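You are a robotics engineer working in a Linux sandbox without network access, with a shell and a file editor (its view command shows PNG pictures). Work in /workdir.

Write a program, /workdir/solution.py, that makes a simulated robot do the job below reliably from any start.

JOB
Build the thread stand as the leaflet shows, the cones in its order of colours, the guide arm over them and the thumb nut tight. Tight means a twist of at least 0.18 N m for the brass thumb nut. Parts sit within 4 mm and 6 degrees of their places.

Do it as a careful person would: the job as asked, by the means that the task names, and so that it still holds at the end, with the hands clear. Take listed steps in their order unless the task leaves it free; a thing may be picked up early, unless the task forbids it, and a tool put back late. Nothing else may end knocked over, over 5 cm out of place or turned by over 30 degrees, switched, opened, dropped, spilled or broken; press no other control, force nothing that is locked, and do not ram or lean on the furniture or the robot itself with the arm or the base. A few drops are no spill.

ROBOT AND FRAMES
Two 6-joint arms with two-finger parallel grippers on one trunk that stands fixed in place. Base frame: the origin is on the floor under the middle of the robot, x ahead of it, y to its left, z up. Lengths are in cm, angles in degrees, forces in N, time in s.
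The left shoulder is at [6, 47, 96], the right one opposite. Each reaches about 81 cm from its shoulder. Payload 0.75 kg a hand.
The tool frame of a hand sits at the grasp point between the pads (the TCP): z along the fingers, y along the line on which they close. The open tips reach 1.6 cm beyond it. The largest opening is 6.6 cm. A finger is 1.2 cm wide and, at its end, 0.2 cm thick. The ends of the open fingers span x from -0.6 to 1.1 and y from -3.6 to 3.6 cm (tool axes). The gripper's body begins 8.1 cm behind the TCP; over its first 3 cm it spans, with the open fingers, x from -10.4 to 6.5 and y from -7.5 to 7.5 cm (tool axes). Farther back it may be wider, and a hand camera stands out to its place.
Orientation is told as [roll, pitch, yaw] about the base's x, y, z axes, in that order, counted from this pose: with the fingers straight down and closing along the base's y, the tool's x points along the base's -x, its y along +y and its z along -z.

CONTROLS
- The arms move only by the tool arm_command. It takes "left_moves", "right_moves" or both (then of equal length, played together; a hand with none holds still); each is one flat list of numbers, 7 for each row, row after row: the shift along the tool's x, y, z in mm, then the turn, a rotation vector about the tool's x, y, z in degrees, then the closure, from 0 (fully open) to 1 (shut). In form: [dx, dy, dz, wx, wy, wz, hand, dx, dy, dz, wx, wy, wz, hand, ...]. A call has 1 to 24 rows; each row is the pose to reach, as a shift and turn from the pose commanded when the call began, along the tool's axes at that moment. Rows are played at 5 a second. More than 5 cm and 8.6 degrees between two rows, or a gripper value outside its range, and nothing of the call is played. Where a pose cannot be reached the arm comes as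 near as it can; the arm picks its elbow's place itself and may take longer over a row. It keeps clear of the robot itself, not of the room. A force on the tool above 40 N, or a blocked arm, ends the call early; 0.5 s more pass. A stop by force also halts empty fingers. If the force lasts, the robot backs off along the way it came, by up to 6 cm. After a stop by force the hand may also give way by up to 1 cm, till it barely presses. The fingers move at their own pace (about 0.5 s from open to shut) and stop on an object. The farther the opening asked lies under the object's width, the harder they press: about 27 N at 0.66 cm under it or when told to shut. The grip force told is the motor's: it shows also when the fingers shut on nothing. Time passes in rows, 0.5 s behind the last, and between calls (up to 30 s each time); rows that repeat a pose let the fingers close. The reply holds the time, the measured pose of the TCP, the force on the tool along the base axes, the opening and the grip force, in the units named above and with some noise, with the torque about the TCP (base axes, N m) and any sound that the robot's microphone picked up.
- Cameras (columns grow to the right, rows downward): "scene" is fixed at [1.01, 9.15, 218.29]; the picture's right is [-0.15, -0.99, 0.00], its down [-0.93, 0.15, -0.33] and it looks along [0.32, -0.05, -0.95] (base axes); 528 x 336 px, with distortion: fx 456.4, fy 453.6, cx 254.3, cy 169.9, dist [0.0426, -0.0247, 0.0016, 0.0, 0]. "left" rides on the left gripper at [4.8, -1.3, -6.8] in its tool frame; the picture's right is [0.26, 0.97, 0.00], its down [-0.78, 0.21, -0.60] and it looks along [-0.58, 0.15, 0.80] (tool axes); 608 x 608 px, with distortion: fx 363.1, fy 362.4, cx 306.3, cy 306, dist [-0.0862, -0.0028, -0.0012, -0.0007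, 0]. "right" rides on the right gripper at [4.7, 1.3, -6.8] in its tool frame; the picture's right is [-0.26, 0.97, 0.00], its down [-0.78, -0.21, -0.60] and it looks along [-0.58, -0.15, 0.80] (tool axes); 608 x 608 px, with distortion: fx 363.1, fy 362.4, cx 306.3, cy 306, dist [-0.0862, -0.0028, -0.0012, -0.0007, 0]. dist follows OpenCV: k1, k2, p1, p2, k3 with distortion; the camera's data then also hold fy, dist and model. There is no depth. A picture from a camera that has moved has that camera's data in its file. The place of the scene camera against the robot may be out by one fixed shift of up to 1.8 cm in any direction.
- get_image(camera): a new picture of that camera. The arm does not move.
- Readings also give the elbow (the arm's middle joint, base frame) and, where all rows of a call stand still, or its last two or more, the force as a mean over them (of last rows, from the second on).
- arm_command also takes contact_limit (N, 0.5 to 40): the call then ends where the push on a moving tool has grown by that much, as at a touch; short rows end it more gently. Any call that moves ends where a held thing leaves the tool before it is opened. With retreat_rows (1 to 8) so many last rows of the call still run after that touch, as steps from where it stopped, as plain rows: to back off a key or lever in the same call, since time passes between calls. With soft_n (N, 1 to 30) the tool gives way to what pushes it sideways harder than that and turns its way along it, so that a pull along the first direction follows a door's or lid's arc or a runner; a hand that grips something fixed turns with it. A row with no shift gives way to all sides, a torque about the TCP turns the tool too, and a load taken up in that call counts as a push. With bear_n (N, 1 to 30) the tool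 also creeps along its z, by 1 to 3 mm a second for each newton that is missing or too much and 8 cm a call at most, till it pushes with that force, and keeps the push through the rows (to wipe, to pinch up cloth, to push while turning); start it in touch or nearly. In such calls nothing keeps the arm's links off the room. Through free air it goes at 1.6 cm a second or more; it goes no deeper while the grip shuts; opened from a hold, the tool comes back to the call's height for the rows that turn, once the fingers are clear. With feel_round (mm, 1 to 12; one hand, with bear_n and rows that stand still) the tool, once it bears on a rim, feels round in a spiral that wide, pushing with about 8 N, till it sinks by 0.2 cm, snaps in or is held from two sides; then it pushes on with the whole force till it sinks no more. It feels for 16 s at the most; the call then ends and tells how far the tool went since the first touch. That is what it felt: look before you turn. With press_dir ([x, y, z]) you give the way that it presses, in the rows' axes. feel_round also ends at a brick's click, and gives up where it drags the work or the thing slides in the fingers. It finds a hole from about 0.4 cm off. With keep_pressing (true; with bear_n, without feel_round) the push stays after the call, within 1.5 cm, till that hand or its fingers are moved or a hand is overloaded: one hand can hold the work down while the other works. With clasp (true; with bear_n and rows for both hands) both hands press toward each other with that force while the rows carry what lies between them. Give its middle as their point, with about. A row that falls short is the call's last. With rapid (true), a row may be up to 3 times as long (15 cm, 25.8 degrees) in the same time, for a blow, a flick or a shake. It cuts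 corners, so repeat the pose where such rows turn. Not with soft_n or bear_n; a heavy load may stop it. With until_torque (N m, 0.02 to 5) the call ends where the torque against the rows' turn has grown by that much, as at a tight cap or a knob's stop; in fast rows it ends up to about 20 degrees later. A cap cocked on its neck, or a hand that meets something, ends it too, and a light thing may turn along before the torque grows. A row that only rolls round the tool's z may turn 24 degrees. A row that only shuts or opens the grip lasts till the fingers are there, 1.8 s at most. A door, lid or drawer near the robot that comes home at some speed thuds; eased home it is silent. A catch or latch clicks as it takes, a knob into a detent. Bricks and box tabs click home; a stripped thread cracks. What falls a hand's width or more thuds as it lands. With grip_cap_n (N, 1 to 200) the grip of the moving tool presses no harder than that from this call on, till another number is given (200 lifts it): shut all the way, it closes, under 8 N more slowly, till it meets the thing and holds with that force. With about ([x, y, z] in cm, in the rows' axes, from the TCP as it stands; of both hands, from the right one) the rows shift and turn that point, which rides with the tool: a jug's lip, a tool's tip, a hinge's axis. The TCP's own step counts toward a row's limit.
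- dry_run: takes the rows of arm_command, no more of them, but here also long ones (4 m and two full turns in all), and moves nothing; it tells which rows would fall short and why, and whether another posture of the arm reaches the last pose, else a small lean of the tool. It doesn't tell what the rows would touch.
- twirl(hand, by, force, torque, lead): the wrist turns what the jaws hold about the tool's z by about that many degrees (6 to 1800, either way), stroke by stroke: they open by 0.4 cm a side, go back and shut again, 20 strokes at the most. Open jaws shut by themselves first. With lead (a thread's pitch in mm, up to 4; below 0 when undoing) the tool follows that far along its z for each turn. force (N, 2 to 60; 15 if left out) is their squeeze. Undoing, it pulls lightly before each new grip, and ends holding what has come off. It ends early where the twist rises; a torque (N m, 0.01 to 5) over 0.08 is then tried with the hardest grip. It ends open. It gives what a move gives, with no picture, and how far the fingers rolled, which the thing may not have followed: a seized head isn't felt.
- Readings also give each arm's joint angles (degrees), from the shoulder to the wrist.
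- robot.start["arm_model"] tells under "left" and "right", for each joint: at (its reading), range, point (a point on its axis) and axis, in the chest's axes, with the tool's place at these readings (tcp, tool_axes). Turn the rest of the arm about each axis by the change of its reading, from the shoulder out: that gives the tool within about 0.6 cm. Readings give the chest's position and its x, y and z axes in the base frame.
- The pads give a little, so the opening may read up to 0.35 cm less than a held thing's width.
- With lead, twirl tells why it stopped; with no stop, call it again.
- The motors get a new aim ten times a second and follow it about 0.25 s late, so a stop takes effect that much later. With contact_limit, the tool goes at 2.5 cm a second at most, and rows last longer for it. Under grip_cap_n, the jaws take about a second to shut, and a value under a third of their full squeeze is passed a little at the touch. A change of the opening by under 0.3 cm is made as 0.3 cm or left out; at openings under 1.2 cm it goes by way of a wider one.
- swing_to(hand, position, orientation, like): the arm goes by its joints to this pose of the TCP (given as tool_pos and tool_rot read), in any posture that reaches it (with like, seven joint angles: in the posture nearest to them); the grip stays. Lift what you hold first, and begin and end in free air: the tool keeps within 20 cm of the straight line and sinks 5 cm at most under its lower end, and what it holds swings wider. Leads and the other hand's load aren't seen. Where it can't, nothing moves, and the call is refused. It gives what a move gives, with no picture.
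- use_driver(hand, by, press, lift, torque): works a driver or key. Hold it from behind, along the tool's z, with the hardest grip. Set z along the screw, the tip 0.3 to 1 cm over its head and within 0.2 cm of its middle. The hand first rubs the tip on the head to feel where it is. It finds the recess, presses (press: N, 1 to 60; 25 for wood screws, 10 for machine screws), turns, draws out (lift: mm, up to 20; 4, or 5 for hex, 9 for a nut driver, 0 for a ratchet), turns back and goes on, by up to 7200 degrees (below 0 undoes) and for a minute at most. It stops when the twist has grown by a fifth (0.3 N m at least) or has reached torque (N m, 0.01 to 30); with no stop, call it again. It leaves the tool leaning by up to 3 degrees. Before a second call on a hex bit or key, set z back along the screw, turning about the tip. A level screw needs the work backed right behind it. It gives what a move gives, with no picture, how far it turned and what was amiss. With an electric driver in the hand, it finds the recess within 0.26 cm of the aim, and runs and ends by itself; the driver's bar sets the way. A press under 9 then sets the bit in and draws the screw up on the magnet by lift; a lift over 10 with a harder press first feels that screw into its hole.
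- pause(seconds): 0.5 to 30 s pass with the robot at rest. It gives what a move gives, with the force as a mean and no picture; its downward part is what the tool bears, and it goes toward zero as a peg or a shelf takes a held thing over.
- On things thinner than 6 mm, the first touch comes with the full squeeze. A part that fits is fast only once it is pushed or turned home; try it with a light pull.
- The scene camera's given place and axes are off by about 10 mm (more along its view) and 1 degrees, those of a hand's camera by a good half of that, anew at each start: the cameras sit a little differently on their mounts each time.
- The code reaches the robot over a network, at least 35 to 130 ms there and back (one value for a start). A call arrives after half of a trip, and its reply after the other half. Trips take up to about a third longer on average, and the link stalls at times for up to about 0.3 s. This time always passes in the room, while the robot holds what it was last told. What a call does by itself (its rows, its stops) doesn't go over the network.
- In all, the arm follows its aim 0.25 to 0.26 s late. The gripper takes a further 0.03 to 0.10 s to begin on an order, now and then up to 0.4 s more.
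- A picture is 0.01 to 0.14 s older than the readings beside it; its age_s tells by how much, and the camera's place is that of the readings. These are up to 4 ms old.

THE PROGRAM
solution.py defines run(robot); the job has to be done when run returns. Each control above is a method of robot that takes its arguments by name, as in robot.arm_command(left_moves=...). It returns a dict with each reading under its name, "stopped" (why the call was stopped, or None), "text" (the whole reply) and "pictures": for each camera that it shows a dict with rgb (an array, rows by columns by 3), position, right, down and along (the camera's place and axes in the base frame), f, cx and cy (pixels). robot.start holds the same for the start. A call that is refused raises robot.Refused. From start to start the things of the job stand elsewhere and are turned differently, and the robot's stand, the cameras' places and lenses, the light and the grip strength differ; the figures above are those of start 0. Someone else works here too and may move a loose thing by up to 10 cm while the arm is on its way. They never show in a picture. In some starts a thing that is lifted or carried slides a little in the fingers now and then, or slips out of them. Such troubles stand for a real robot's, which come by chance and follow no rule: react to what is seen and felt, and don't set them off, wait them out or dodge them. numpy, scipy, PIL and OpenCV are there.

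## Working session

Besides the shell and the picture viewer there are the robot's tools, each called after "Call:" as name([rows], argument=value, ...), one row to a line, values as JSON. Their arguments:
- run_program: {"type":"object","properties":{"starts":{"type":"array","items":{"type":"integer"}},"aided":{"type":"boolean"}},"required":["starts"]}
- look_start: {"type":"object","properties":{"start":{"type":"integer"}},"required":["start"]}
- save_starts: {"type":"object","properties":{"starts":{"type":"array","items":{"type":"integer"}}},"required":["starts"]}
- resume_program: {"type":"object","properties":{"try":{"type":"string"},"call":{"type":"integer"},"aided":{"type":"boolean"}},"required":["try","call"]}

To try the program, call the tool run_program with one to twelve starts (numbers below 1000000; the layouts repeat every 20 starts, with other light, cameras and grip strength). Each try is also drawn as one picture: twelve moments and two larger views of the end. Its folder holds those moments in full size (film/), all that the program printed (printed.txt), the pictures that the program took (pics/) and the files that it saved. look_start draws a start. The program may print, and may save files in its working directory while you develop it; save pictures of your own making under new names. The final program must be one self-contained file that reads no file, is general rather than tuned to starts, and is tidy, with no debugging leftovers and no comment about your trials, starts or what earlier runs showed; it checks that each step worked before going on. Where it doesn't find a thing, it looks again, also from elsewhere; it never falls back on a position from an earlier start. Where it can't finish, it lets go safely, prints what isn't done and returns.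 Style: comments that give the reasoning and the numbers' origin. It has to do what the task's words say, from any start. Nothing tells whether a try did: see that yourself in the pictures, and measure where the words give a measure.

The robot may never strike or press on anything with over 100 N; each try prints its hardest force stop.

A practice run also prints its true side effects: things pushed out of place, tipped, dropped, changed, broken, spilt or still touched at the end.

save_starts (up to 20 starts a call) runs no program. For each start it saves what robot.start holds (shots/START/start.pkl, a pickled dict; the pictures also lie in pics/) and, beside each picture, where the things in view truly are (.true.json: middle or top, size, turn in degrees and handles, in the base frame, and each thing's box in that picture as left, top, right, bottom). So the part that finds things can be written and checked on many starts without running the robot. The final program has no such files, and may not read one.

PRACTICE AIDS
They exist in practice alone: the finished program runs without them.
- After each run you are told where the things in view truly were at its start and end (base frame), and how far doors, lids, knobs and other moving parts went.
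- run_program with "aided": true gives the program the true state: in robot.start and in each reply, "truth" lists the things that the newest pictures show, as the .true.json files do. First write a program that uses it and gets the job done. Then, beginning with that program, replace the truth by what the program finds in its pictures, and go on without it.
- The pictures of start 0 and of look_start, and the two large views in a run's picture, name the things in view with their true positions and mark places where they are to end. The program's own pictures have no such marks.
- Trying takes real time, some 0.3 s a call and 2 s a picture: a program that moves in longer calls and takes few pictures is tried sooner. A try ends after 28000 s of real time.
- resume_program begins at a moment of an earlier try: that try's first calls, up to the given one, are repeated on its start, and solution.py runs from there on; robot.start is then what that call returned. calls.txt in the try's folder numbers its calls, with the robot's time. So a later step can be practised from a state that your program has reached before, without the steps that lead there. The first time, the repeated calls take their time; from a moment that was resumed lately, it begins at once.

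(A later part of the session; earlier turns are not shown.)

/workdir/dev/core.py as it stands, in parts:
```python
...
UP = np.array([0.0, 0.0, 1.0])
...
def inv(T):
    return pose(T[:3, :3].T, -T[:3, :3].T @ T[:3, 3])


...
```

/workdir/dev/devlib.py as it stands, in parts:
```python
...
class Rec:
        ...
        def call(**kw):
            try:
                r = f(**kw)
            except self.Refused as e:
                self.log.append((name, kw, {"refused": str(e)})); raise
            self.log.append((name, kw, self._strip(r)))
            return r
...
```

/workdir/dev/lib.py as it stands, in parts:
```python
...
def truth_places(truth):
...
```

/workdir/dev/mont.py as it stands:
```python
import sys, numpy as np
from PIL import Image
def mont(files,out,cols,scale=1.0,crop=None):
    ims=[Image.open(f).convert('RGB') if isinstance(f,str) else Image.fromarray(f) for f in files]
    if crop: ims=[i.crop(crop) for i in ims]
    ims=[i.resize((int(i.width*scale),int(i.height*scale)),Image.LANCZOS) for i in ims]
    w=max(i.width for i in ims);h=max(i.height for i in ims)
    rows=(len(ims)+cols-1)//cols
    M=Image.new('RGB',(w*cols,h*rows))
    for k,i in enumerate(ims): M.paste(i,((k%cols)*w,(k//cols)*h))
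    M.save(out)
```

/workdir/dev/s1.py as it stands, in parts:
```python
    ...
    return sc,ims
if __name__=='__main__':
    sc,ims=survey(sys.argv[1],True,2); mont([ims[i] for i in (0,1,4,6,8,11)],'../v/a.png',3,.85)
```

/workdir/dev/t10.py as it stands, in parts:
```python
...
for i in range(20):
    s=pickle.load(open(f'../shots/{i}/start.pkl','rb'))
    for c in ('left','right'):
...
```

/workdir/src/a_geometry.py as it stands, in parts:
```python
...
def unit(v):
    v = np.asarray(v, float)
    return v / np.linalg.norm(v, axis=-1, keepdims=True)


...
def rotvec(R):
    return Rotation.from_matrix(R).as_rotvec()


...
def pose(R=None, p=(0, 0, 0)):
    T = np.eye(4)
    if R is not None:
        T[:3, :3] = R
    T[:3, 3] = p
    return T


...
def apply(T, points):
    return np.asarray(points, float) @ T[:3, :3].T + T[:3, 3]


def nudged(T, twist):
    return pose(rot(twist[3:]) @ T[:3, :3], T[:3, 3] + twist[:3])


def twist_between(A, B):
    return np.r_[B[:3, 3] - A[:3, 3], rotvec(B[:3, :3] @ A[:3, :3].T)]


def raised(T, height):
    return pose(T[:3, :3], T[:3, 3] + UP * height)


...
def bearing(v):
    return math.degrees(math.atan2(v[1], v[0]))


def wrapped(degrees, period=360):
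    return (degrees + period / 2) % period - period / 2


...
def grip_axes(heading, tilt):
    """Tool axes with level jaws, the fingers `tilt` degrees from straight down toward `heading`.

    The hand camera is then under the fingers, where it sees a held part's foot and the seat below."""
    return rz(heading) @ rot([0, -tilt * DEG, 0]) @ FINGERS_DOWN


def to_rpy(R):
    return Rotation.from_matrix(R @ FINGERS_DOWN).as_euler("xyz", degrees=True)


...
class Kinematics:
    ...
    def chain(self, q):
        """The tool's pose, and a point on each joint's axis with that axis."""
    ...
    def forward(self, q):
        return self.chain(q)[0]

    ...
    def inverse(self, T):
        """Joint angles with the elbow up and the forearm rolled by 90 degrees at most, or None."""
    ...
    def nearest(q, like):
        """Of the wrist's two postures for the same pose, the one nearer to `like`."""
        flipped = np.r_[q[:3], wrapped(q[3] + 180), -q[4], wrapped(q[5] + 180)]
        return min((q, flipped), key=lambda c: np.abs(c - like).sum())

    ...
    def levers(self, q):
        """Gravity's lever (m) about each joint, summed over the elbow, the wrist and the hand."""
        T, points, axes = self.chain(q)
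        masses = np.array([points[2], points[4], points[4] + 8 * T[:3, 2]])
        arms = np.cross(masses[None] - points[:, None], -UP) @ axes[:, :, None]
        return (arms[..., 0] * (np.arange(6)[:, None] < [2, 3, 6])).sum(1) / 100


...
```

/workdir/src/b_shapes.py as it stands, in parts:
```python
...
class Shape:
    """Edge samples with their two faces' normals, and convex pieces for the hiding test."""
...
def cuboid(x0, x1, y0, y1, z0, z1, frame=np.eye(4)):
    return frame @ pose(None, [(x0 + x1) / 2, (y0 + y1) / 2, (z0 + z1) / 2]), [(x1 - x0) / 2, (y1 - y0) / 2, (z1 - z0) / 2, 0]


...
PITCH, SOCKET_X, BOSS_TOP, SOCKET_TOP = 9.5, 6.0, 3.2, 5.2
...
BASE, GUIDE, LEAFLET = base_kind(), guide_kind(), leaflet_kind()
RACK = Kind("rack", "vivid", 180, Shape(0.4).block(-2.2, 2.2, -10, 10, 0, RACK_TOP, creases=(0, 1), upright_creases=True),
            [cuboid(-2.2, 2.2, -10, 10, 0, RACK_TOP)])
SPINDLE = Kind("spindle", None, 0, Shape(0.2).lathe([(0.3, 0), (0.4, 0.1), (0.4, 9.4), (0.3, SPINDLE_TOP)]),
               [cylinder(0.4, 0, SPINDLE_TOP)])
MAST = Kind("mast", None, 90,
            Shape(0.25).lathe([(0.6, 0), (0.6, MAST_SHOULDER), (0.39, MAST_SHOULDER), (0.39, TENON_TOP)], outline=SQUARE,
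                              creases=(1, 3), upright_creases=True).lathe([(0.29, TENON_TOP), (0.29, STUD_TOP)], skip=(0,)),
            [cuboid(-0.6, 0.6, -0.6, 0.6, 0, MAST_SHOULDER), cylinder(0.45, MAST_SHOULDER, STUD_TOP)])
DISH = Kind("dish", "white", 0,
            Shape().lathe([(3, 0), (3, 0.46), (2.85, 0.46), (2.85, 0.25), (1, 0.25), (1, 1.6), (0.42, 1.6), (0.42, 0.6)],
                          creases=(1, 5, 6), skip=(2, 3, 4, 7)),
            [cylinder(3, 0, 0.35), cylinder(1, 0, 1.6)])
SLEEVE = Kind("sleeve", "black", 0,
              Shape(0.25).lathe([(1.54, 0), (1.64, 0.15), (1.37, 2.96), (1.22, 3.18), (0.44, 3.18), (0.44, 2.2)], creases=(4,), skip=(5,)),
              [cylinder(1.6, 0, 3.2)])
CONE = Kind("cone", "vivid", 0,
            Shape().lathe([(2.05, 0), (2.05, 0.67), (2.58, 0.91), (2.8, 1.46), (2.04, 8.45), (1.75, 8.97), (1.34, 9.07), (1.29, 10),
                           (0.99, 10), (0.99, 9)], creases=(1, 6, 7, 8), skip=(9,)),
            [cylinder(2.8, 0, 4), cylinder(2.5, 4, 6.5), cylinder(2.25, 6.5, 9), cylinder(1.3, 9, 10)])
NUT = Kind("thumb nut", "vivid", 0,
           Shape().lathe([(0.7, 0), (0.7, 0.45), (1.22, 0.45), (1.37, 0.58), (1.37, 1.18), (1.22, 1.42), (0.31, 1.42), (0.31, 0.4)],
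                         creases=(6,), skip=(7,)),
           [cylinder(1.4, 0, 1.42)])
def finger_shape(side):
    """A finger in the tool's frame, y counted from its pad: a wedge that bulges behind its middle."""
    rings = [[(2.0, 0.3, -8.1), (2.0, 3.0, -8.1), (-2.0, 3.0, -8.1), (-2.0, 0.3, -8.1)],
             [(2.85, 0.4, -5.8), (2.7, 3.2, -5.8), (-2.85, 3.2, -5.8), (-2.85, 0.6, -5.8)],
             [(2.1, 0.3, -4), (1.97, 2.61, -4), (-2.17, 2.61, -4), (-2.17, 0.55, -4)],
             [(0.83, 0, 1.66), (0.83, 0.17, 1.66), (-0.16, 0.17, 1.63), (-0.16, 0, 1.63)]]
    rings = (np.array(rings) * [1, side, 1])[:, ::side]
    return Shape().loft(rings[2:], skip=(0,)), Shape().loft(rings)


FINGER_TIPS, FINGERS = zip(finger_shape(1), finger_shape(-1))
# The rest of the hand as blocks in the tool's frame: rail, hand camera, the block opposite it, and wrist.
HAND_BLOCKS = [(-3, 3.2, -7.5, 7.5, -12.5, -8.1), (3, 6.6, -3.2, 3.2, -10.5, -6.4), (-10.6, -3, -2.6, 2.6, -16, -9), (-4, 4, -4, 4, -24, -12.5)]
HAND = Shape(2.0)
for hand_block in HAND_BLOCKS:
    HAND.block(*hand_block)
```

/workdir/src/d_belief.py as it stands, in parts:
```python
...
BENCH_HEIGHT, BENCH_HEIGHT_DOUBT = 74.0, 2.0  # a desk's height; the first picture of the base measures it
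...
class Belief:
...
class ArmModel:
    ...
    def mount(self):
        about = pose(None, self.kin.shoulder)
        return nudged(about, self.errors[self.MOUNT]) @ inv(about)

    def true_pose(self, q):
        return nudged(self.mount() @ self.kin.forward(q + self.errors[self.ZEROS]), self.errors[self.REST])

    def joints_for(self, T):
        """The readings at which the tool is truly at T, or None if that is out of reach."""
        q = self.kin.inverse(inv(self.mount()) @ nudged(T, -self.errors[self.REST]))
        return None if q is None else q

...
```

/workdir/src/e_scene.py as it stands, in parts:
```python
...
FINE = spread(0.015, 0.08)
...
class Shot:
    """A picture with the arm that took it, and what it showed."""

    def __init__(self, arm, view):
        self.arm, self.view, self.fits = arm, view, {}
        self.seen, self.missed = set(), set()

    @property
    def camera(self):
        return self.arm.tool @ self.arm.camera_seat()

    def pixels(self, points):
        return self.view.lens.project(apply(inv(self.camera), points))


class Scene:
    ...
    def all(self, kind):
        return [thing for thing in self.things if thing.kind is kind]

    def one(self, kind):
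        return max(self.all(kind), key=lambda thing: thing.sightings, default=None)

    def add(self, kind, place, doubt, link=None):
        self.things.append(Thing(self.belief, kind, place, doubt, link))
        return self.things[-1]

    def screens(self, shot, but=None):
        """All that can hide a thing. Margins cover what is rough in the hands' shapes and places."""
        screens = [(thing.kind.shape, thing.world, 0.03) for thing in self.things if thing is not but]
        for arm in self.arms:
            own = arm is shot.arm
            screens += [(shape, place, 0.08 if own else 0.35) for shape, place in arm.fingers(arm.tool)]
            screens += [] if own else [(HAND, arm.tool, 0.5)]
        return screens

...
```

View /workdir/v/a.png

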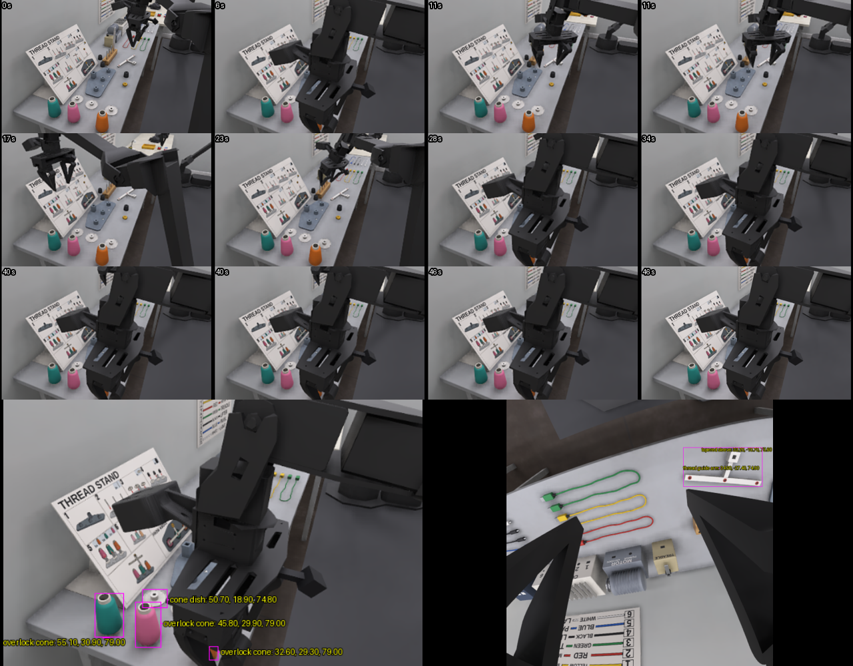

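```bash
cd /workdir/src && python - <<'EOF'
s=open('b_shapes.py').read()
old=s[s.index("# The rest of the hand as blocks"):s.index("HAND = Shape(2.0)")]
s=s.replace(old,'''# The rest of the hand as blocks in the tool's frame: rail, hand camera, the block opposite it, and wrist.
HAND_BLOCKS = [(-2.8, 2.8, -7.5, 7.5, -11, -8.1), (4, 6.6, -2.9, 2.9, -9.2, -6.4), (-10.5, -3, -2.7, 2.7, -14.6, -9.4),
               (-3.2, 3.2, -3.2, 3.2, -23, -11)]
''')
s=s.replace("[(2.85, 0.4, -5.8), (2.7, 3.2, -5.8), (-2.85, 3.2, -5.8), (-2.85, 0.6, -5.8)]","[(2.7, 0.35, -5.5), (2.5, 2.9, -5.5), (-2.7, 2.9, -5.5), (-2.7, 0.6, -5.5)]")
s=s.replace("[(2.0, 0.3, -8.1), (2.0, 3.0, -8.1), (-2.0, 3.0, -8.1), (-2.0, 0.3, -8.1)]","[(1.9, 0.3, -8.1), (1.9, 2.8, -8.1), (-1.9, 2.8, -8.1), (-1.9, 0.3, -8.1)]")
open('b_shapes.py','w').write(s)
s=open('d_belief.py').read()
old=s[s.index("    def joints_for(self, T):"):s.index("    @property\n    def tool")]
s=s.replace(old,'''    def joints_for(self, T, like=None):
        """The readings at which the tool is truly at T, or None if that is out of reach."""
        q = self.kin.inverse(inv(self.mount()) @ nudged(T, -self.errors[self.REST]))
        if q is None:
            return None
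        return (q if like is None else self.kin.nearest(q, like)) - self.errors[self.ZEROS]

''')
open('d_belief.py','w').write(s)
EOF
cat > f_arm.py <<'EOF'
# ---------------------------------------------------------------------------------------------
# Moving an arm. The joints are soft and stick, so commands are worked out joint by joint.
# ---------------------------------------------------------------------------------------------

class Trouble(Exception):
    """A step didn't go as planned; whoever catches it looks again and starts that step anew."""


class Slipped(Trouble):
    pass


OPEN = 6.6  # the largest opening


class Arm(ArmModel):
    def __init__(self, job, side):
        super().__init__(job.belief, job.robot.start, side)
        self.job, self.load = job, None
        self.bias = np.zeros((2, 6))  # what this arm's friction adds to band(), going down and going up
        self.way = np.zeros(6)  # the direction in which each joint last moved
        self.command, self.synced, self.closure = self.q + self.band(self.q, self.way), False, 0.0

    def band(self, q, way):
        """How far the command has to lead each joint (degrees) to move it `way`: gravity's sag and friction,
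        as fitted to the readings of free moves. The shoulder's band alone is over 2 cm wide at the tool."""
        lever = self.kin.levers(q)
        sag = np.array([0, -0.07, -0.12, 0, -0.05, 0]) - np.array([0, 1.19, 0.36, 5.5, 2.5, 0]) * lever
        friction = np.array([0.15, 0.55 + 0.58 * abs(lever[1]), 0.42, 0.22, 0.25, 0.25])
        return sag + way * friction + self.bias[(way > 0).astype(int), np.arange(6)] * np.abs(way)

    def learn(self, before, free):
        """After a free move, what the joints that moved lag their command by is their band."""
        moved = (np.abs(self.q - before) > 0.15) & (np.sign(self.q - before) == self.way)
        miss = np.where(moved, self.command - self.q - self.band(self.q, self.way), 0)
        if not self.synced:
            self.command = self.command - miss
        elif free and abs(self.q[4]) > 8 and np.abs(miss).max() < 1:
            self.bias[(self.way > 0).astype(int), np.arange(6)] += 0.4 * miss

    def play(self, commands, closures=None, **options):
        """Run through joint commands, a row each, and give the reply."""
        closures = [self.closure] * len(commands) if closures is None else closures
        for first in range(0, len(commands), 24):
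            start, rows = self.kin.forward(self.command), []
            for command, closure in list(zip(commands, closures))[first:first + 24]:
                step = inv(start) @ self.kin.forward(command)
                rows += [*step[:3, 3] * 10, *rotvec(step[:3, :3]) / DEG, closure]
            self.closure = closure
            reply = self.job.call("arm_command", **{self.side + "_moves": [float(v) for v in rows]}, **options)
            self.command = command
            if reply["stopped"]:
                self.stopped(reply)
        return reply

    def stopped(self, reply):
        """A call that ends early leaves the command near where the tool is; the next swing sets it anew."""
        self.command, self.synced = self.q + self.band(self.q, self.way), False
        if self.load and self.width < self.load.width - 0.5:
            raise Slipped(f"the {self.load.kind.name} slipped out of the {self.side} hand")
        raise Trouble(f"the {self.side} arm was stopped: {reply['stopped']}")

    def follow(self, poses, free=True, rest=1):
        """Lead the tool through true poses, one a row. A joint that has to turn round first gets a row in
        which only its command crosses the band, so that all joints start together and the path is straight."""
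        before, path = self.q, [self.q]
        for T in poses:
            path.append(self.joints_for(T, path[-1]))
            if path[-1] is None or np.abs(path[-1] - path[-2]).max() > 20:
                raise Trouble(f"the {self.side} arm can't follow the path")
        path, commands, command, way = np.array(path), [], self.command.copy(), self.way.copy()
        anchor = path[0].copy()  # where each joint is held by friction
        for k in range(1, len(path)):
            ahead = path[min(k + 2, len(path) - 1)] - anchor
            moving = np.abs(ahead) > 0.025
            turned = moving & (np.sign(ahead) != way)
            way = np.where(moving, np.sign(ahead), way)
            if turned[1]:
                commands.append(np.where(moving, anchor + self.band(anchor, 0.9 * way), command))
            command = np.where(moving, path[k] + self.band(path[k], way), command)
            anchor = np.where(moving, way * np.maximum(way * path[k], way * anchor), anchor)
            commands.append(command)
        self.way = way
        reply = self.play(commands + commands[-1:] * rest)
        self.learn(before, free)
        return reply

    def line(self, goal, speed=8.0, **options):
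        """Go straight to a true pose at `speed` cm a second."""
        start = self.tool
        twist = twist_between(start, goal)
        rows = math.ceil(max(np.linalg.norm(twist[:3]) / (speed / 5), np.linalg.norm(twist[3:]) / (4 * DEG), 1))
        return self.follow([nudged(start, twist * k / rows) for k in range(1, rows + 1)], **options)

    def miss(self, goal, point=(0, 0, 0)):
        """The twist that still parts the tool from a goal, told at a point of the tool's frame."""
        at = pose(None, point)
        return twist_between(self.tool @ at, goal @ at)

    def settle(self, goal, within=0.1, point=(0, 0, 0), speed=8.0, tries=4):
        """Go to a pose, and correct by the readings. Height counts less: it is the loosest and matters least."""
        for _ in range(tries):
            self.line(goal, speed)
            if np.linalg.norm(self.miss(goal, point) * [1, 1, 0.4, 8, 8, 8]) < within:
                return True
        return False

    def swing_command(self, q, start):
        way = np.where(np.abs(q - start) > 0.05, np.sign(q - start), self.way)
        return q + self.band(q, way), way

    def swing(self, q):
        before = self.q
        command, way = self.swing_command(q, before)
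        T = self.kin.forward(command)
        try:
            reply = self.job.call("swing_to", hand=self.side, position=T[:3, 3].tolist(), orientation=to_rpy(T[:3, :3]).tolist(),
                                  like=np.insert(command, 2, 0).tolist())
        except self.job.robot.Refused as refusal:
            raise Trouble(f"the {self.side} arm can't swing there: {refusal}")
        self.command, self.way, self.synced = command, way, True
        if reply["stopped"]:
            self.stopped(reply)
        self.learn(before, False)

    def set_opening(self, width, **options):
        """The fingers take 0.5 s for their whole way and may start 0.5 s late: three rows and the call's tail."""
        closure = float(np.clip(1 - width / OPEN, 0, 1))
        if abs(closure - self.closure) > 0.01:
            self.play([self.command] * 3, [closure] * 3, **options)


EOF
cat > g_room.py <<'EOF'
# ---------------------------------------------------------------------------------------------
# Clearance: the arm as balls (x, y, z, radius), everything else as upright rounded boxes
# ---------------------------------------------------------------------------------------------

def block_balls(x0, x1, y0, y1, z0, z1):
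    low, high = np.array([x0, y0, z0]), np.array([x1, y1, z1])
    inset = (high - low).min() / 2
    rows = [np.linspace(a + inset, b - inset, math.ceil((b - a - 2 * inset) / inset - 1e-6) + 1) for a, b in zip(low, high)]
    return [(*centre, 1.2 * inset) for centre in itertools.product(*rows)]


def finger_balls():
    """Rows of balls across the finger, which tapers to an edge 1 cm wide and 0.17 cm thick."""
    balls = []
    for z in (1.5, 1.05, 0.5, -0.15, -0.9, -1.8, -2.8, -4.0, -5.3, -6.8):
        x0, x1, y0, y1 = (np.interp(z, [-8.1, -5.5, 1.65], v) for v in ([-1.9, -2.7, -0.16], [1.9, 2.7, 0.83], [0.3, 0.4, 0], [2.8, 3.1, 0.17]))
        r = (y1 - y0) / 2
        balls += [(x, y0 + r, z, r + 0.03) for x in np.linspace(x0 + 0.8 * r, x1 - 0.8 * r, 4)]
    return np.array(balls)


FINGER_BALLS = finger_balls()
BODY_BALLS = np.array([ball for block in HAND_BLOCKS for ball in block_balls(*block)])
LINK_RADIUS = 4.2  # of the arm's links with their motors


def hand_balls(tool, width):
    """The balls of the fingers, then those of the hand's body."""
    finger = FINGER_BALLS + [0, width / 2, 0, 0]
    balls = np.vstack([finger, finger * [1, -1, 1, 1], BODY_BALLS])
    return np.c_[apply(tool, balls[:, :3]), balls[:, 3]]


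def link_balls(arm, q):
    """The tool's pose, and the balls of the forearm and the upper arm's far half."""
    tool, points, _ = arm.kin.chain(q + arm.errors[arm.ZEROS])
    shoulder, elbow, wrist = apply(arm.mount(), points[[1, 2, 4]])
    centres = np.vstack([np.linspace(wrist, elbow, 7), np.linspace(elbow, shoulder, 7)[1:4]])
    return arm.mount() @ tool, np.c_[centres, np.full(len(centres), LINK_RADIUS)]


def arm_balls(arm, q, width):
    """A coarse stand-in for a whole arm, for the other one to keep clear of."""
    tool, links = link_balls(arm, q)
    return np.vstack([hand_balls(tool, width)[3::4], hand_balls(tool, width)[2 * len(FINGER_BALLS):], links])


class Room:
    """What an arm has to keep clear of. Gaps are given less the margin that each sort of neighbour needs."""
    TRUNK = cuboid(-25, 12, -62, 62, -BENCH_HEIGHT, 14)  # the robot's own stand, below the shoulders

    def __init__(self, scene, but=(), balls=None):
        solids = [(thing.world @ frame, size) for thing in scene.things if thing not in but and not thing.holder
                  for frame, size in thing.kind.solids]
        solids += scene.unknown_solids() + [self.TRUNK]
        back = np.array([inv(frame) for frame, _ in solids])
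        self.turn, self.shift = back[:, :3, :3].reshape(-1, 3), back[:, :3, 3]
        self.size, self.balls = np.array([size for _, size in solids], float), balls

    def distances(self, balls):
        """From each ball to the nearest solid."""
        local = np.abs((balls[:, :3] @ self.turn.T).reshape(len(balls), -1, 3) + self.shift) - self.size[:, :3]
        x, y, z = local[..., 0], local[..., 1], local[..., 2]
        side = np.hypot(np.maximum(x, 0), np.maximum(y, 0)) + np.minimum(np.maximum(x, y), 0) - self.size[:, 3]
        return (np.hypot(np.maximum(side, 0), np.maximum(z, 0)) + np.minimum(np.maximum(side, z), 0)).min(1) - balls[:, 3]

    def gap(self, arm, q, width, load=None, tips_low=False):
        """The least room left round the arm and its load, given as points in the tool's frame."""
        tool, links = link_balls(arm, q)
        balls = np.vstack([hand_balls(tool, width), links] + ([] if load is None else [np.c_[apply(tool, load), np.full(len(load), 0.2)]]))
        floor = balls[:, 2] - balls[:, 3]
        body = slice(2 * len(FINGER_BALLS), 2 * len(FINGER_BALLS) + len(BODY_BALLS) + len(links))
        gaps = np.minimum(self.distances(balls), np.inf if tips_low else floor)
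        # The body is known less well than the fingers, and swings wider for the same error.
        gaps[body] = np.minimum(gaps[body], floor[body]) - 0.4
        gap = gaps.min()
        if self.balls is not None:  # 2.5 cm between the arms keeps the robot's own guard from stepping in
            mine = balls[::2]
            gap = min(gap, (np.linalg.norm(mine[:, None, :3] - self.balls[:, :3], axis=2) - mine[:, 3:] - self.balls[:, 3]).min() - 2.5)
        return gap


def allowed(arm, q):
    """Inside the joints' ranges with room for the bands, and not so stretched that the elbow loses its say."""
    return q is not None and q[2] > 17 and (q > arm.kin.range[:, 0] + 4).all() and (q < arm.kin.range[:, 1] - 4).all()


def outline_points(thing):
    points = thing.kind.shape.points
    return apply(thing.place, points[::max(len(points) // 90, 1)])


def route(arm, goal, room, rng):
    """Joint waypoints to `goal` with 2 cm to spare (less only near tight ends), or None."""
    load = outline_points(arm.load.thing) if arm.load else None
    start = arm.q

    def gap(q):
        return room.gap(arm, q, arm.width, load)

    ends = [(arm.true_pose(q)[:3, 3], gap(q)) for q in (start, goal)]

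    def clear(a, b):
        first = arm.command if a is start else a + arm.band(a, np.sign(a - start))
        last, way = arm.swing_command(b, a)
        steps = math.ceil(np.abs((b - a) * [1, 1, 0.8, 0.3, 0.35, 0.2]).max() / 1.5) + 1
        for s in sorted(np.arange(1, steps) / steps, key=lambda s: abs(s - 0.5)):
            # Friction holds a joint until its command has crossed the band.
            q = first + s * (last - first) - (last - b)
            q = np.where((q - a) * way > 0, q, a)
            here = arm.true_pose(q)[:3, 3]
            if gap(q) < min([2.0] + [0.75 * end_gap + 0.25 * np.linalg.norm(here - end) - 0.05 for end, end_gap in ends]):
                return False
        return True

    def lifted(q, height):
        T = arm.true_pose(q)
        for back in (0, 4, 8, 14):
            via = arm.joints_for(pose(T[:3, :3], T[:3, 3] + UP * height - back * unit((T[:3, 3] - arm.kin.shoulder) * [1, 1, 0])), q)
            if allowed(arm, via):
                return via
        return q

    options = [[]] + [[lifted((start + goal) / 2, h)] for h in (5, 10, 16)]
    for a, b in sorted(itertools.product((0, 4, 9, 16, 24), repeat=2), key=sum)[1:]:
        options.append([lifted(q, h) for q, h in ((start, a), (goal, b)) if h])
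    for _ in range(60):
        middle = (start + goal) / 2 + rng.normal([0, -15, 5, 0, 0, 0], [18, 12, 18, 10, 15, 10])
        if allowed(arm, middle):
            options.append([lifted(start, rng.uniform(2, 14)), middle, lifted(goal, rng.uniform(2, 14))])
    for vias in options:
        path = [start] + vias + [goal]
        if all(gap(via) > 0.5 for via in vias) and all(clear(a, b) for a, b in zip(path, path[1:])):
            return path[1:]
    return None


EOF
cat > h_plan.py <<'EOF'
# ---------------------------------------------------------------------------------------------
# Planning: which arm takes a part, by what grip, with what tilt and heading
# ---------------------------------------------------------------------------------------------

PAD = np.array([0.33, 0.0, 1.0])  # middle of the pads' ends in the tool's frame, 0.65 cm behind the tips
SLACK = 1.5  # how much wider than a part the fingers open round it


class Grip:
    """The pads' place on a part, its width there, and the hand's heading against the part (None: any)."""

    def __init__(self, point, width, facing=None, cost=0.0):
        self.point, self.width, self.facing, self.cost = np.array(point, float), width, facing, cost

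    def tool(self, place, heading, tilt):
        R = grip_axes(heading, tilt)
        return pose(R, apply(place, self.point) - R @ PAD)


# The finger tips stay 0.3 cm above whatever lies under them. Tall parts are taken near the top, from
# where they hang straight; the guide arm as near to its hub and to its weight's middle as reach allows.
GRIPS = {
    SPINDLE: [Grip((0, 0, 8.2), 0.8)],
    DISH: [Grip((0, 0, 1.35), 2.0)],
    SLEEVE: [Grip((0, 0, 2.1), 2.95)],
    CONE: [Grip((0, 0, 7.4), 4.4)],
    NUT: [Grip((0, 0, 1.1), 2.74)],
    MAST: [Grip((0, 0, 17.6), 1.2, 0), Grip((0, 0, 20.1), 0.78, 0, 0.5)] + [Grip((0, 0, 21.5), 0.58, f, 2.0) for f in (30, 45, 60)],
    GUIDE: [Grip((-3.3, 0, 1.05), 1.2, f) for f in (0, 180)] + [Grip((0, 0, 1.2), 2.4, f, 0.3) for f in (0, 180)]
    + [Grip((-SOCKET_X, y, 1.05), 1.4, f, 0.5 + 0.15 * abs(y)) for y in (-5, -2.2, 2.2, 5) for f in (90, -90)],
}
TILTS = (0, 10, 20, 28, 36, 43, 50, 56, 64, 72)


class Seat:
    """Where a part is to go: `height` up the axis of a frame on its parent (of the room, without one).
    Its foot meets the parent at `entry`; `needs` are things that it may touch."""

    def __init__(self, parent, frame, height, entry, needs=()):
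        self.parent, self.frame, self.height, self.entry, self.needs = parent, frame, height, entry, needs

    def at(self, height):
        return (self.parent.world if self.parent else np.eye(4)) @ self.frame @ pose(None, UP * height)

    @property
    def place(self):
        return self.at(self.height)


class Stance:
    """A way to come straight down on a place with a grip."""

    def __init__(self, arm, grip, heading, tilt, joints, cost):
        self.arm, self.grip, self.heading, self.tilt, self.joints, self.cost = arm, grip, heading, tilt, joints, cost


def stance(arm, room, grip, place, heading, tilt, rise):
    """Judge one way to stand over a place, from the grip itself up to `rise`; None if it won't do."""
    tool, joints = grip.tool(place, heading, tilt), []
    for height in np.linspace(0, rise, math.ceil(rise / 3) + 1):
        joints.append(arm.joints_for(raised(tool, height), joints[-1] if joints else None))
        if not allowed(arm, joints[-1]):
            return None
    joints = np.array(joints)
    straight, stretch = np.abs(joints[:, 4]).min(), joints[:, 2].min()
    # With the wrist nearly straight, two of its joints would have to whirl to keep the tool's axes.
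    if straight < 9 or np.abs(np.diff(joints, axis=0)).max() > 22:
        return None
    gap = np.inf
    for q in joints:
        gap = min(gap, room.gap(arm, q, grip.width + SLACK, tips_low=True))
        if gap < 0.15:
            return None
    cost = (tilt / 45) ** 2 + 3 * max(1.3 - gap, 0) ** 2 + max(30 - stretch, 0) / 12 + max(20 - straight, 0) / 12
    return Stance(arm, grip, heading, tilt, joints, cost + np.abs(joints[0, [3, 5]]).sum() / 250)


def best_stance(arm, room, kind, grip, place, tilt, rise, turns=None):
    if grip.facing is None:
        headings = bearing(place[:3, 3] - arm.kin.shoulder) + (np.arange(-100, 101, 12.5) if turns is None else np.array(turns))
    else:
        headings = bearing(place[:3, 0]) + grip.facing + np.arange(0, 360, kind.symmetry)
    options = (stance(arm, room, grip, place, heading, tilt, rise) for heading in headings)
    return min(filter(None, options), key=lambda option: option.cost, default=None)


def stances(arms, room, kind, place, rise):
    """The best stance over a place for each arm, grip and tilt that has one."""
    found = {}
    for arm, grip, tilt in itertools.product(arms, GRIPS[kind], TILTS):
        found[arm, grip, tilt] = best_stance(arm, room, kind, grip, place, tilt, rise)
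    return {key: option for key, option in found.items() if option}


def best_carry(taking, giving):
    """The cheapest pair of stances that share arm, grip and tilt, so that the part stays upright."""
    pairs = [(taking[key].cost + giving[key].cost + key[1].cost, taking[key], giving[key]) for key in taking if key in giving]
    return min(pairs, key=lambda pair: pair[0], default=(np.inf, None, None))


EOF
python - <<'EOF'
s=open('/workdir/src/e_scene.py').read()
s=s.replace('''    def screens(self, shot, but=None):''','''    def unknown_solids(self):
        """What isn't modelled is given a wide berth: the wall behind the leaflet, and the gear that lies
        beyond the rack's end, which is lower than 12 cm."""
        leaflet, rack, solids = self.one(LEAFLET), self.one(RACK), []
        if leaflet:
            solids.append(cuboid(21, 60, -150, 150, 0, 100, pose(None, leaflet.place[:3, 3])))
        if rack:
            solids.append(cuboid(5, 40, -80, -19, 0, 12, pose(None, rack.place[:3, 3])))
        return solids

    def screens(self, shot, but=None):''')
open('/workdir/src/e_scene.py','w').write(s)
EOF
cd /workdir/dev; export OMP_NUM_THREADS=1 OPENBLAS_NUM_THREADS=1; cat > lay2.py <<'EOF'
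import pickle,glob,re
L=pickle.load(open('lay.pkl','rb'))
for i in L:
    for d in glob.glob(f'/workdir/runs/006_start{i+20}'):
        L[i]=pickle.load(open(d+'/log.pkl','rb'))[0][2]['truth']
pickle.dump(L,open('lay.pkl','wb'))
EOF
python lay2.py; cat > s5.py <<'EOF'
from lib import *
L=pickle.load(open('lay.pkl','rb'))
class J: pass
def world(i):
    job=J(); job.belief=Belief(); job.robot=J(); job.robot.start=pickle.load(open(f'../shots/{i}/start.pkl','rb'))
    arms=[Arm(job,s) for s in('left','right')]; sc=Scene(job.belief,arms)
    for k,T in truth_places(L[i]): sc.add(k,T,FINE)
    return arms,sc
def fmt(c): return '--' if c[1] is None else '%s%d(%d>%d)%.1f'%(c[1].arm.side[0],c[1].tilt,wrapped(c[1].heading),wrapped(c[2].heading),c[0])
if __name__=='__main__':
  for i in map(int,sys.argv[1:]):
    t0=time.time(); arms,sc=world(i); base=sc.one(BASE); out=[]
    for kind,h,entry in ((SPINDLE,.6,3.2),(DISH,3.2,10.1),(SLEEVE,4.8,10.1),(CONE,3.5,10.1),(MAST,.6,5.2),(GUIDE,19.6,22.55),(NUT,21.4,22.55)):
        left=sc.all(kind); o=kind.name[:4]+':'
        for p in ([(0,9.5),(0,0),(0,-9.5)][::1 if kind is SPINDLE else -1] if kind in (SPINDLE,DISH,SLEEVE,CONE) else [(6,0)]):
            if not left: break
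            place=base.place@pose(None,[*p,h]); near=[t for t in sc.things if t is not base and np.linalg.norm(t.place[:2,3]-place[:2,3])<1]
            best=None
            for t in left:
                room=Room(sc,[t]+near); giving=stances(arms,room,kind,place,entry-h+2); c=best_carry(stances(arms,Room(sc,[t]),kind,t.place,5),giving)
                if best is None or c[0]<best[0][0]: best=(c,t,min((g for g in giving.values()),key=lambda g:g.cost+g.grip.cost,default=None))
            c,t,g=best; o+=' '+fmt(c)+('' if c[0]<3.5 else '[%s]'%('NONE' if g is None else '%s%d %.1f'%(g.arm.side[0],g.tilt,g.cost)))+('' if len(GRIPS[kind])==1 or not c[1] else 'g%d'%GRIPS[kind].index(c[1].grip))+('' if stances(arms,Room(sc,[t]),kind,t.place,5) else 'NOPICK')
            t.place=place; left.remove(t)
        out.append(o)
    print(i,'%.0fs'%(time.time()-t0),' '.join(out),flush=True)
EOF
(python s5.py 0 1 2 3 4 5 6 7 8 9 > o1.txt &  python s5.py 10 11 12 13 14 15 16 17 18 19 > o2.txt; wait); cat o1.txt o2.txt
```

```text
0 25s spin: r50(-48>49)3.1 r28(10>44)0.9 r20(-19>37)1.1 dish: --[r10 0.8] l28(24>-44)2.2 l10(21>-37)1.1 slee: r10(48>37)0.1 r28(50>44)0.8 l10(-46>-37)0.1 cone: l50(-33>-49)2.7 l28(-14>-44)1.2 l20(-19>-37)0.4 mast: r50(45>45)5.1[l72 3.2]g3 guid: r43(127>90)4.2[r56 2.3]g4 thum: r50(18>40)3.3
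1 34s spin: r20(26>53)0.4 r0(21>47)0.0 r20(-21>40)0.8 dish: r0(5>40)0.8 r28(69>47)1.7 l0(-44>-47)0.6 slee: r0(65>40)0.0 l20(-39>-53)0.4 l0(-8>-47)0.1 cone: l43(-64>-57)2.4 l28(-19>-53)0.8 l10(-29>-47)0.1 mast: r28(0>0)1.2g0 guid: r20(-12>0)1.3g0 thum: r20(53>43)0.6
2 29s spin: r28(24>49)0.9 r10(44>43)0.2 r20(-22>36)0.8 dish: r36(52>11)3.0 l28(-8>-50)2.1 l10(-53>-44)0.9 slee: r0(25>36)0.1 r20(60>43)0.4 cone: l56(-29>-54)3.2 l36(-18>-50)1.3 l20(-23>-44)0.4 mast: r36(0>0)1.8g0 guid: r20(96>90)2.1g6 thum: r28(56>40)0.8
3 27s spin: r50(-48>49)3.1 r28(10>44)0.9 r20(-19>37)1.0 dish: r20(61>37)1.3 l28(-23>-44)1.8 l10(-34>-37)0.9 slee: r10(46>37)0.1 l28(-46>-44)0.8 l10(-55>-37)0.1 cone: l50(-17>-49)2.5 l28(-12>-44)1.4 l20(-24>-37)0.4 mast: r50(45>45)5.1[l72 3.2]g3 guid: r43(107>90)4.2[r56 2.3]g4 thum: l50(-20>-40)3.3
4 34s spin: r28(19>55)1.0 r10(52>50)0.2 dish: r20(65>44)1.3 l10(-33>-50)0.9 l0(-41>-44)0.7 slee: r0(62>44)0.0 r10(52>50)0.1 l28(-71>-44)0.8 cone: l36(-72>-55)1.9 l20(-22>-50)0.4 l0(-18>-44)0.0 mast: r36(0>90)2.1g0 guid: r10(83>90)2.0g4 thum: l28(-64>-46)0.8
5 32s spin: r43(-63>57)2.4 r20(-5>53)0.7 r20(-22>47)0.8 dish: l20(22>-53)1.8 l0(-52>-47)0.6 l0(-35>-40)0.6 slee: r0(62>47)0.0 l0(-52>-47)0.0 l0(-58>-40)0.0 cone: l20(-17>-53)0.6 l10(-21>-47)0.1 l0(-98>-40)0.5 mast: r50(-90>90)3.6[l28 0.7]g0 guid: r50(117>0)5.2[l20 0.5]g0 thum: --[l20 0.2]NOPICK
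6 29s spin: r56(12>54)3.8[l0 0.0] r28(20>50)0.9 r10(54>44)0.2 dish: l28(11>-49)2.3 l10(-38>-43)0.8 l0(-47>-36)0.6 slee: r10(53>44)0.1 l10(-56>-43)0.1 --[l0 0.0] cone: l28(-12>-49)1.2 l10(-17>-43)0.3 l0(-14>-36)0.0 mast: r50(45>45)5.0[l36 1.0]g3 guid: --[l28 0.9] thum: r50(14>46)2.9
7 34s spin: r20(26>53)0.4 r0(21>47)0.0 r20(-21>40)0.8 dish: --[r0 0.6] l20(-10>-53)1.5 l0(-41>-47)0.6 slee: r0(50>40)0.0 r0(57>47)0.0 l0(-53>-47)0.0 cone: l43(-70>-57)2.4 l28(-23>-53)0.8 l28(-31>-47)0.9 mast: r28(0>0)1.2g0 guid: r10(100>90)1.6g6 thum: r20(-66>43)1.1
8 39s spin: r28(19>55)1.0 r10(52>50)0.2 r20(-27>44)1.0 dish: l28(31>-55)2.3 l10(-46>-50)0.8 l0(-48>-44)0.7 slee: r0(61>44)0.0 r10(64>50)0.1 r28(-42>55)1.5 cone: l36(-29>-55)1.5 l20(-24>-50)0.4 l0(-24>-44)0.0 mast: r36(0>90)2.2g0 guid: r10(-35>90)2.0g4 thum: l28(-61>-46)0.8
9 39s spin: r28(19>55)1.0 r10(52>50)0.2 r20(-27>44)1.0 dish: l28(19>-55)2.3 l10(-45>-50)0.8 l0(-35>-44)0.6 slee: r0(59>44)0.0 r10(50>50)0.1 l0(-49>-44)0.0 cone: l36(-56>-55)1.8 l20(-17>-50)0.4 l0(-24>-44)0.0 mast: r36(0>90)2.2g0 guid: r20(-96>90)2.1g6 thum: r28(66>46)0.8
10 36s spin: r28(19>55)1.0 r10(52>50)0.2 r20(-27>44)1.0 dish: l28(19>-55)2.3 l10(-46>-50)0.8 l20(-122>-44)1.8 slee: r0(52>44)0.0 r10(66>50)0.1 l0(-38>-44)0.0 cone: l36(-15>-55)1.4 l20(-24>-50)0.4 l0(-32>-44)0.0 mast: r36(0>90)2.2g0 guid: r20(-110>90)2.1g6 thum: r28(63>46)1.2
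11 36s spin: r20(26>53)0.4 r0(21>47)0.0 r20(-21>40)0.8 dish: r0(61>40)0.6 l20(-14>-53)1.7 l0(33>-47)0.9 slee: r0(54>40)0.0 r0(49>47)0.0 l0(-57>-47)0.1 cone: l43(-63>-57)2.4 l28(-21>-53)0.8 l10(-31>-47)0.1 mast: r28(0>0)1.2g0 guid: r20(-169>0)1.4g0 thum: r20(-53>43)1.1
12 30s spin: r36(16>52)1.7 r20(0>47)0.6 r28(-17>40)1.2 dish: l50(-3>-27)4.4[r0 0.6] l20(-33>-47)1.3 l0(36>-40)0.8 slee: r0(46>40)0.0 r20(59>47)0.4 r36(10>52)3.0 cone: r20(58>40)0.4 l20(-17>-47)0.4 l10(-29>-40)0.1 mast: r50(-90>0)4.0[l50 2.1]g0 guid: r36(80>90)3.0g6 thum: l36(-28>-43)1.9
13 35s spin: r28(19>55)1.0 r10(52>50)0.2 r20(-27>44)1.0 dish: l28(30>-55)2.3 l10(-46>-50)0.8 l0(-37>-44)0.6 slee: r0(53>44)0.0 r10(12>50)0.2 r28(72>55)4.4[l0 0.0] cone: l36(-58>-55)1.8 l20(-23>-50)0.4 l0(-5>-44)0.0 mast: r36(0>90)2.2g0 guid: r20(-108>90)2.1g6 thum: l28(-62>-46)1.0
14 30s spin: r43(-63>57)2.4 r20(-5>53)0.7 r20(-22>47)0.8 dish: l20(24>-53)1.7 l0(-27>-47)0.7 l0(-79>-40)1.4 slee: r0(60>47)0.0 l0(-57>-47)0.0 l0(-70>-40)0.1 cone: l20(-16>-53)0.6 l10(-30>-47)0.1 l0(-43>-40)0.0 mast: r50(-90>90)3.6[l28 0.7]g0 guid: r28(-116>90)2.8g6 thum: l20(-62>-43)0.4
15 24s spin: r20(19>46)0.4 r0(26>40)0.1 r20(-28>32)0.9 dish: r20(63>32)1.3 l50(35>-27)4.8[r0 0.6] l20(-8>-47)1.5 slee: r0(44>32)0.0 r0(54>40)0.0 l20(-82>-47)0.8 cone: r50(65>57)3.1 l43(-44>-52)2.2 l20(-25>-47)0.8 mast: r28(0>0)1.1g0 guid: r20(5>0)1.6g0 thum: r20(-19>36)1.0
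16 29s spin: r43(-63>57)2.4 r20(-5>53)0.7 r20(-22>47)0.8 dish: l20(-9>-53)1.7 l0(-37>-47)0.6 l0(-37>-40)0.7 slee: r0(50>47)0.0 l0(-54>-47)0.0 l0(-3>-40)0.2 cone: l20(-15>-53)0.6 l10(-14>-47)0.1 l10(-111>-40)0.8 mast: r50(-90>90)3.6[l28 0.7]g0 guid: r28(-80>90)2.7g6 thum: l20(-61>-43)0.4
17 38s spin: r28(19>55)1.0 r10(52>50)0.2 r20(-27>44)1.0 dish: l28(-43>-55)2.2 l10(-25>-50)0.8 l0(-39>-44)0.6 slee: r0(48>44)0.0 r10(62>50)0.1 l0(-6>-44)0.2 cone: r28(62>44)0.8 l20(-31>-50)0.4 l20(-27>-44)0.5 mast: r36(0>90)2.2g0 guid: r10(-1>90)1.9g4 thum: l28(-63>-46)0.8
18 36s spin: r28(19>55)1.0 r10(52>50)0.2 r20(-27>44)1.0 dish: l28(-8>-55)2.2 l10(-41>-50)0.8 l0(-51>-44)0.6 slee: r0(62>44)0.0 r10(66>50)0.1 r28(-29>55)1.4 cone: l36(-59>-55)1.8 l20(-21>-50)0.4 l0(-19>-44)0.0 mast: r36(0>90)2.2g0 guid: r20(-127>90)2.1g6 thum: l28(-60>-46)0.8
19 33s spin: r56(12>42)3.8[l0 0.0] r28(20>50)0.9 r10(54>44)0.2 dish: r20(58>44)1.3 l10(-29>-43)0.9 l0(-22>-36)0.6 slee: r10(52>44)0.1 l10(-41>-43)0.1 l28(-65>-36)0.8 cone: l28(-37>-49)1.4 l10(-14>-43)0.3 l0(-17>-36)0.0 mast: r50(45>45)5.0[l36 1.0]g3 guid: r36(95>90)3.6[l28 0.9]g4 thum: r50(40>46)2.9
```

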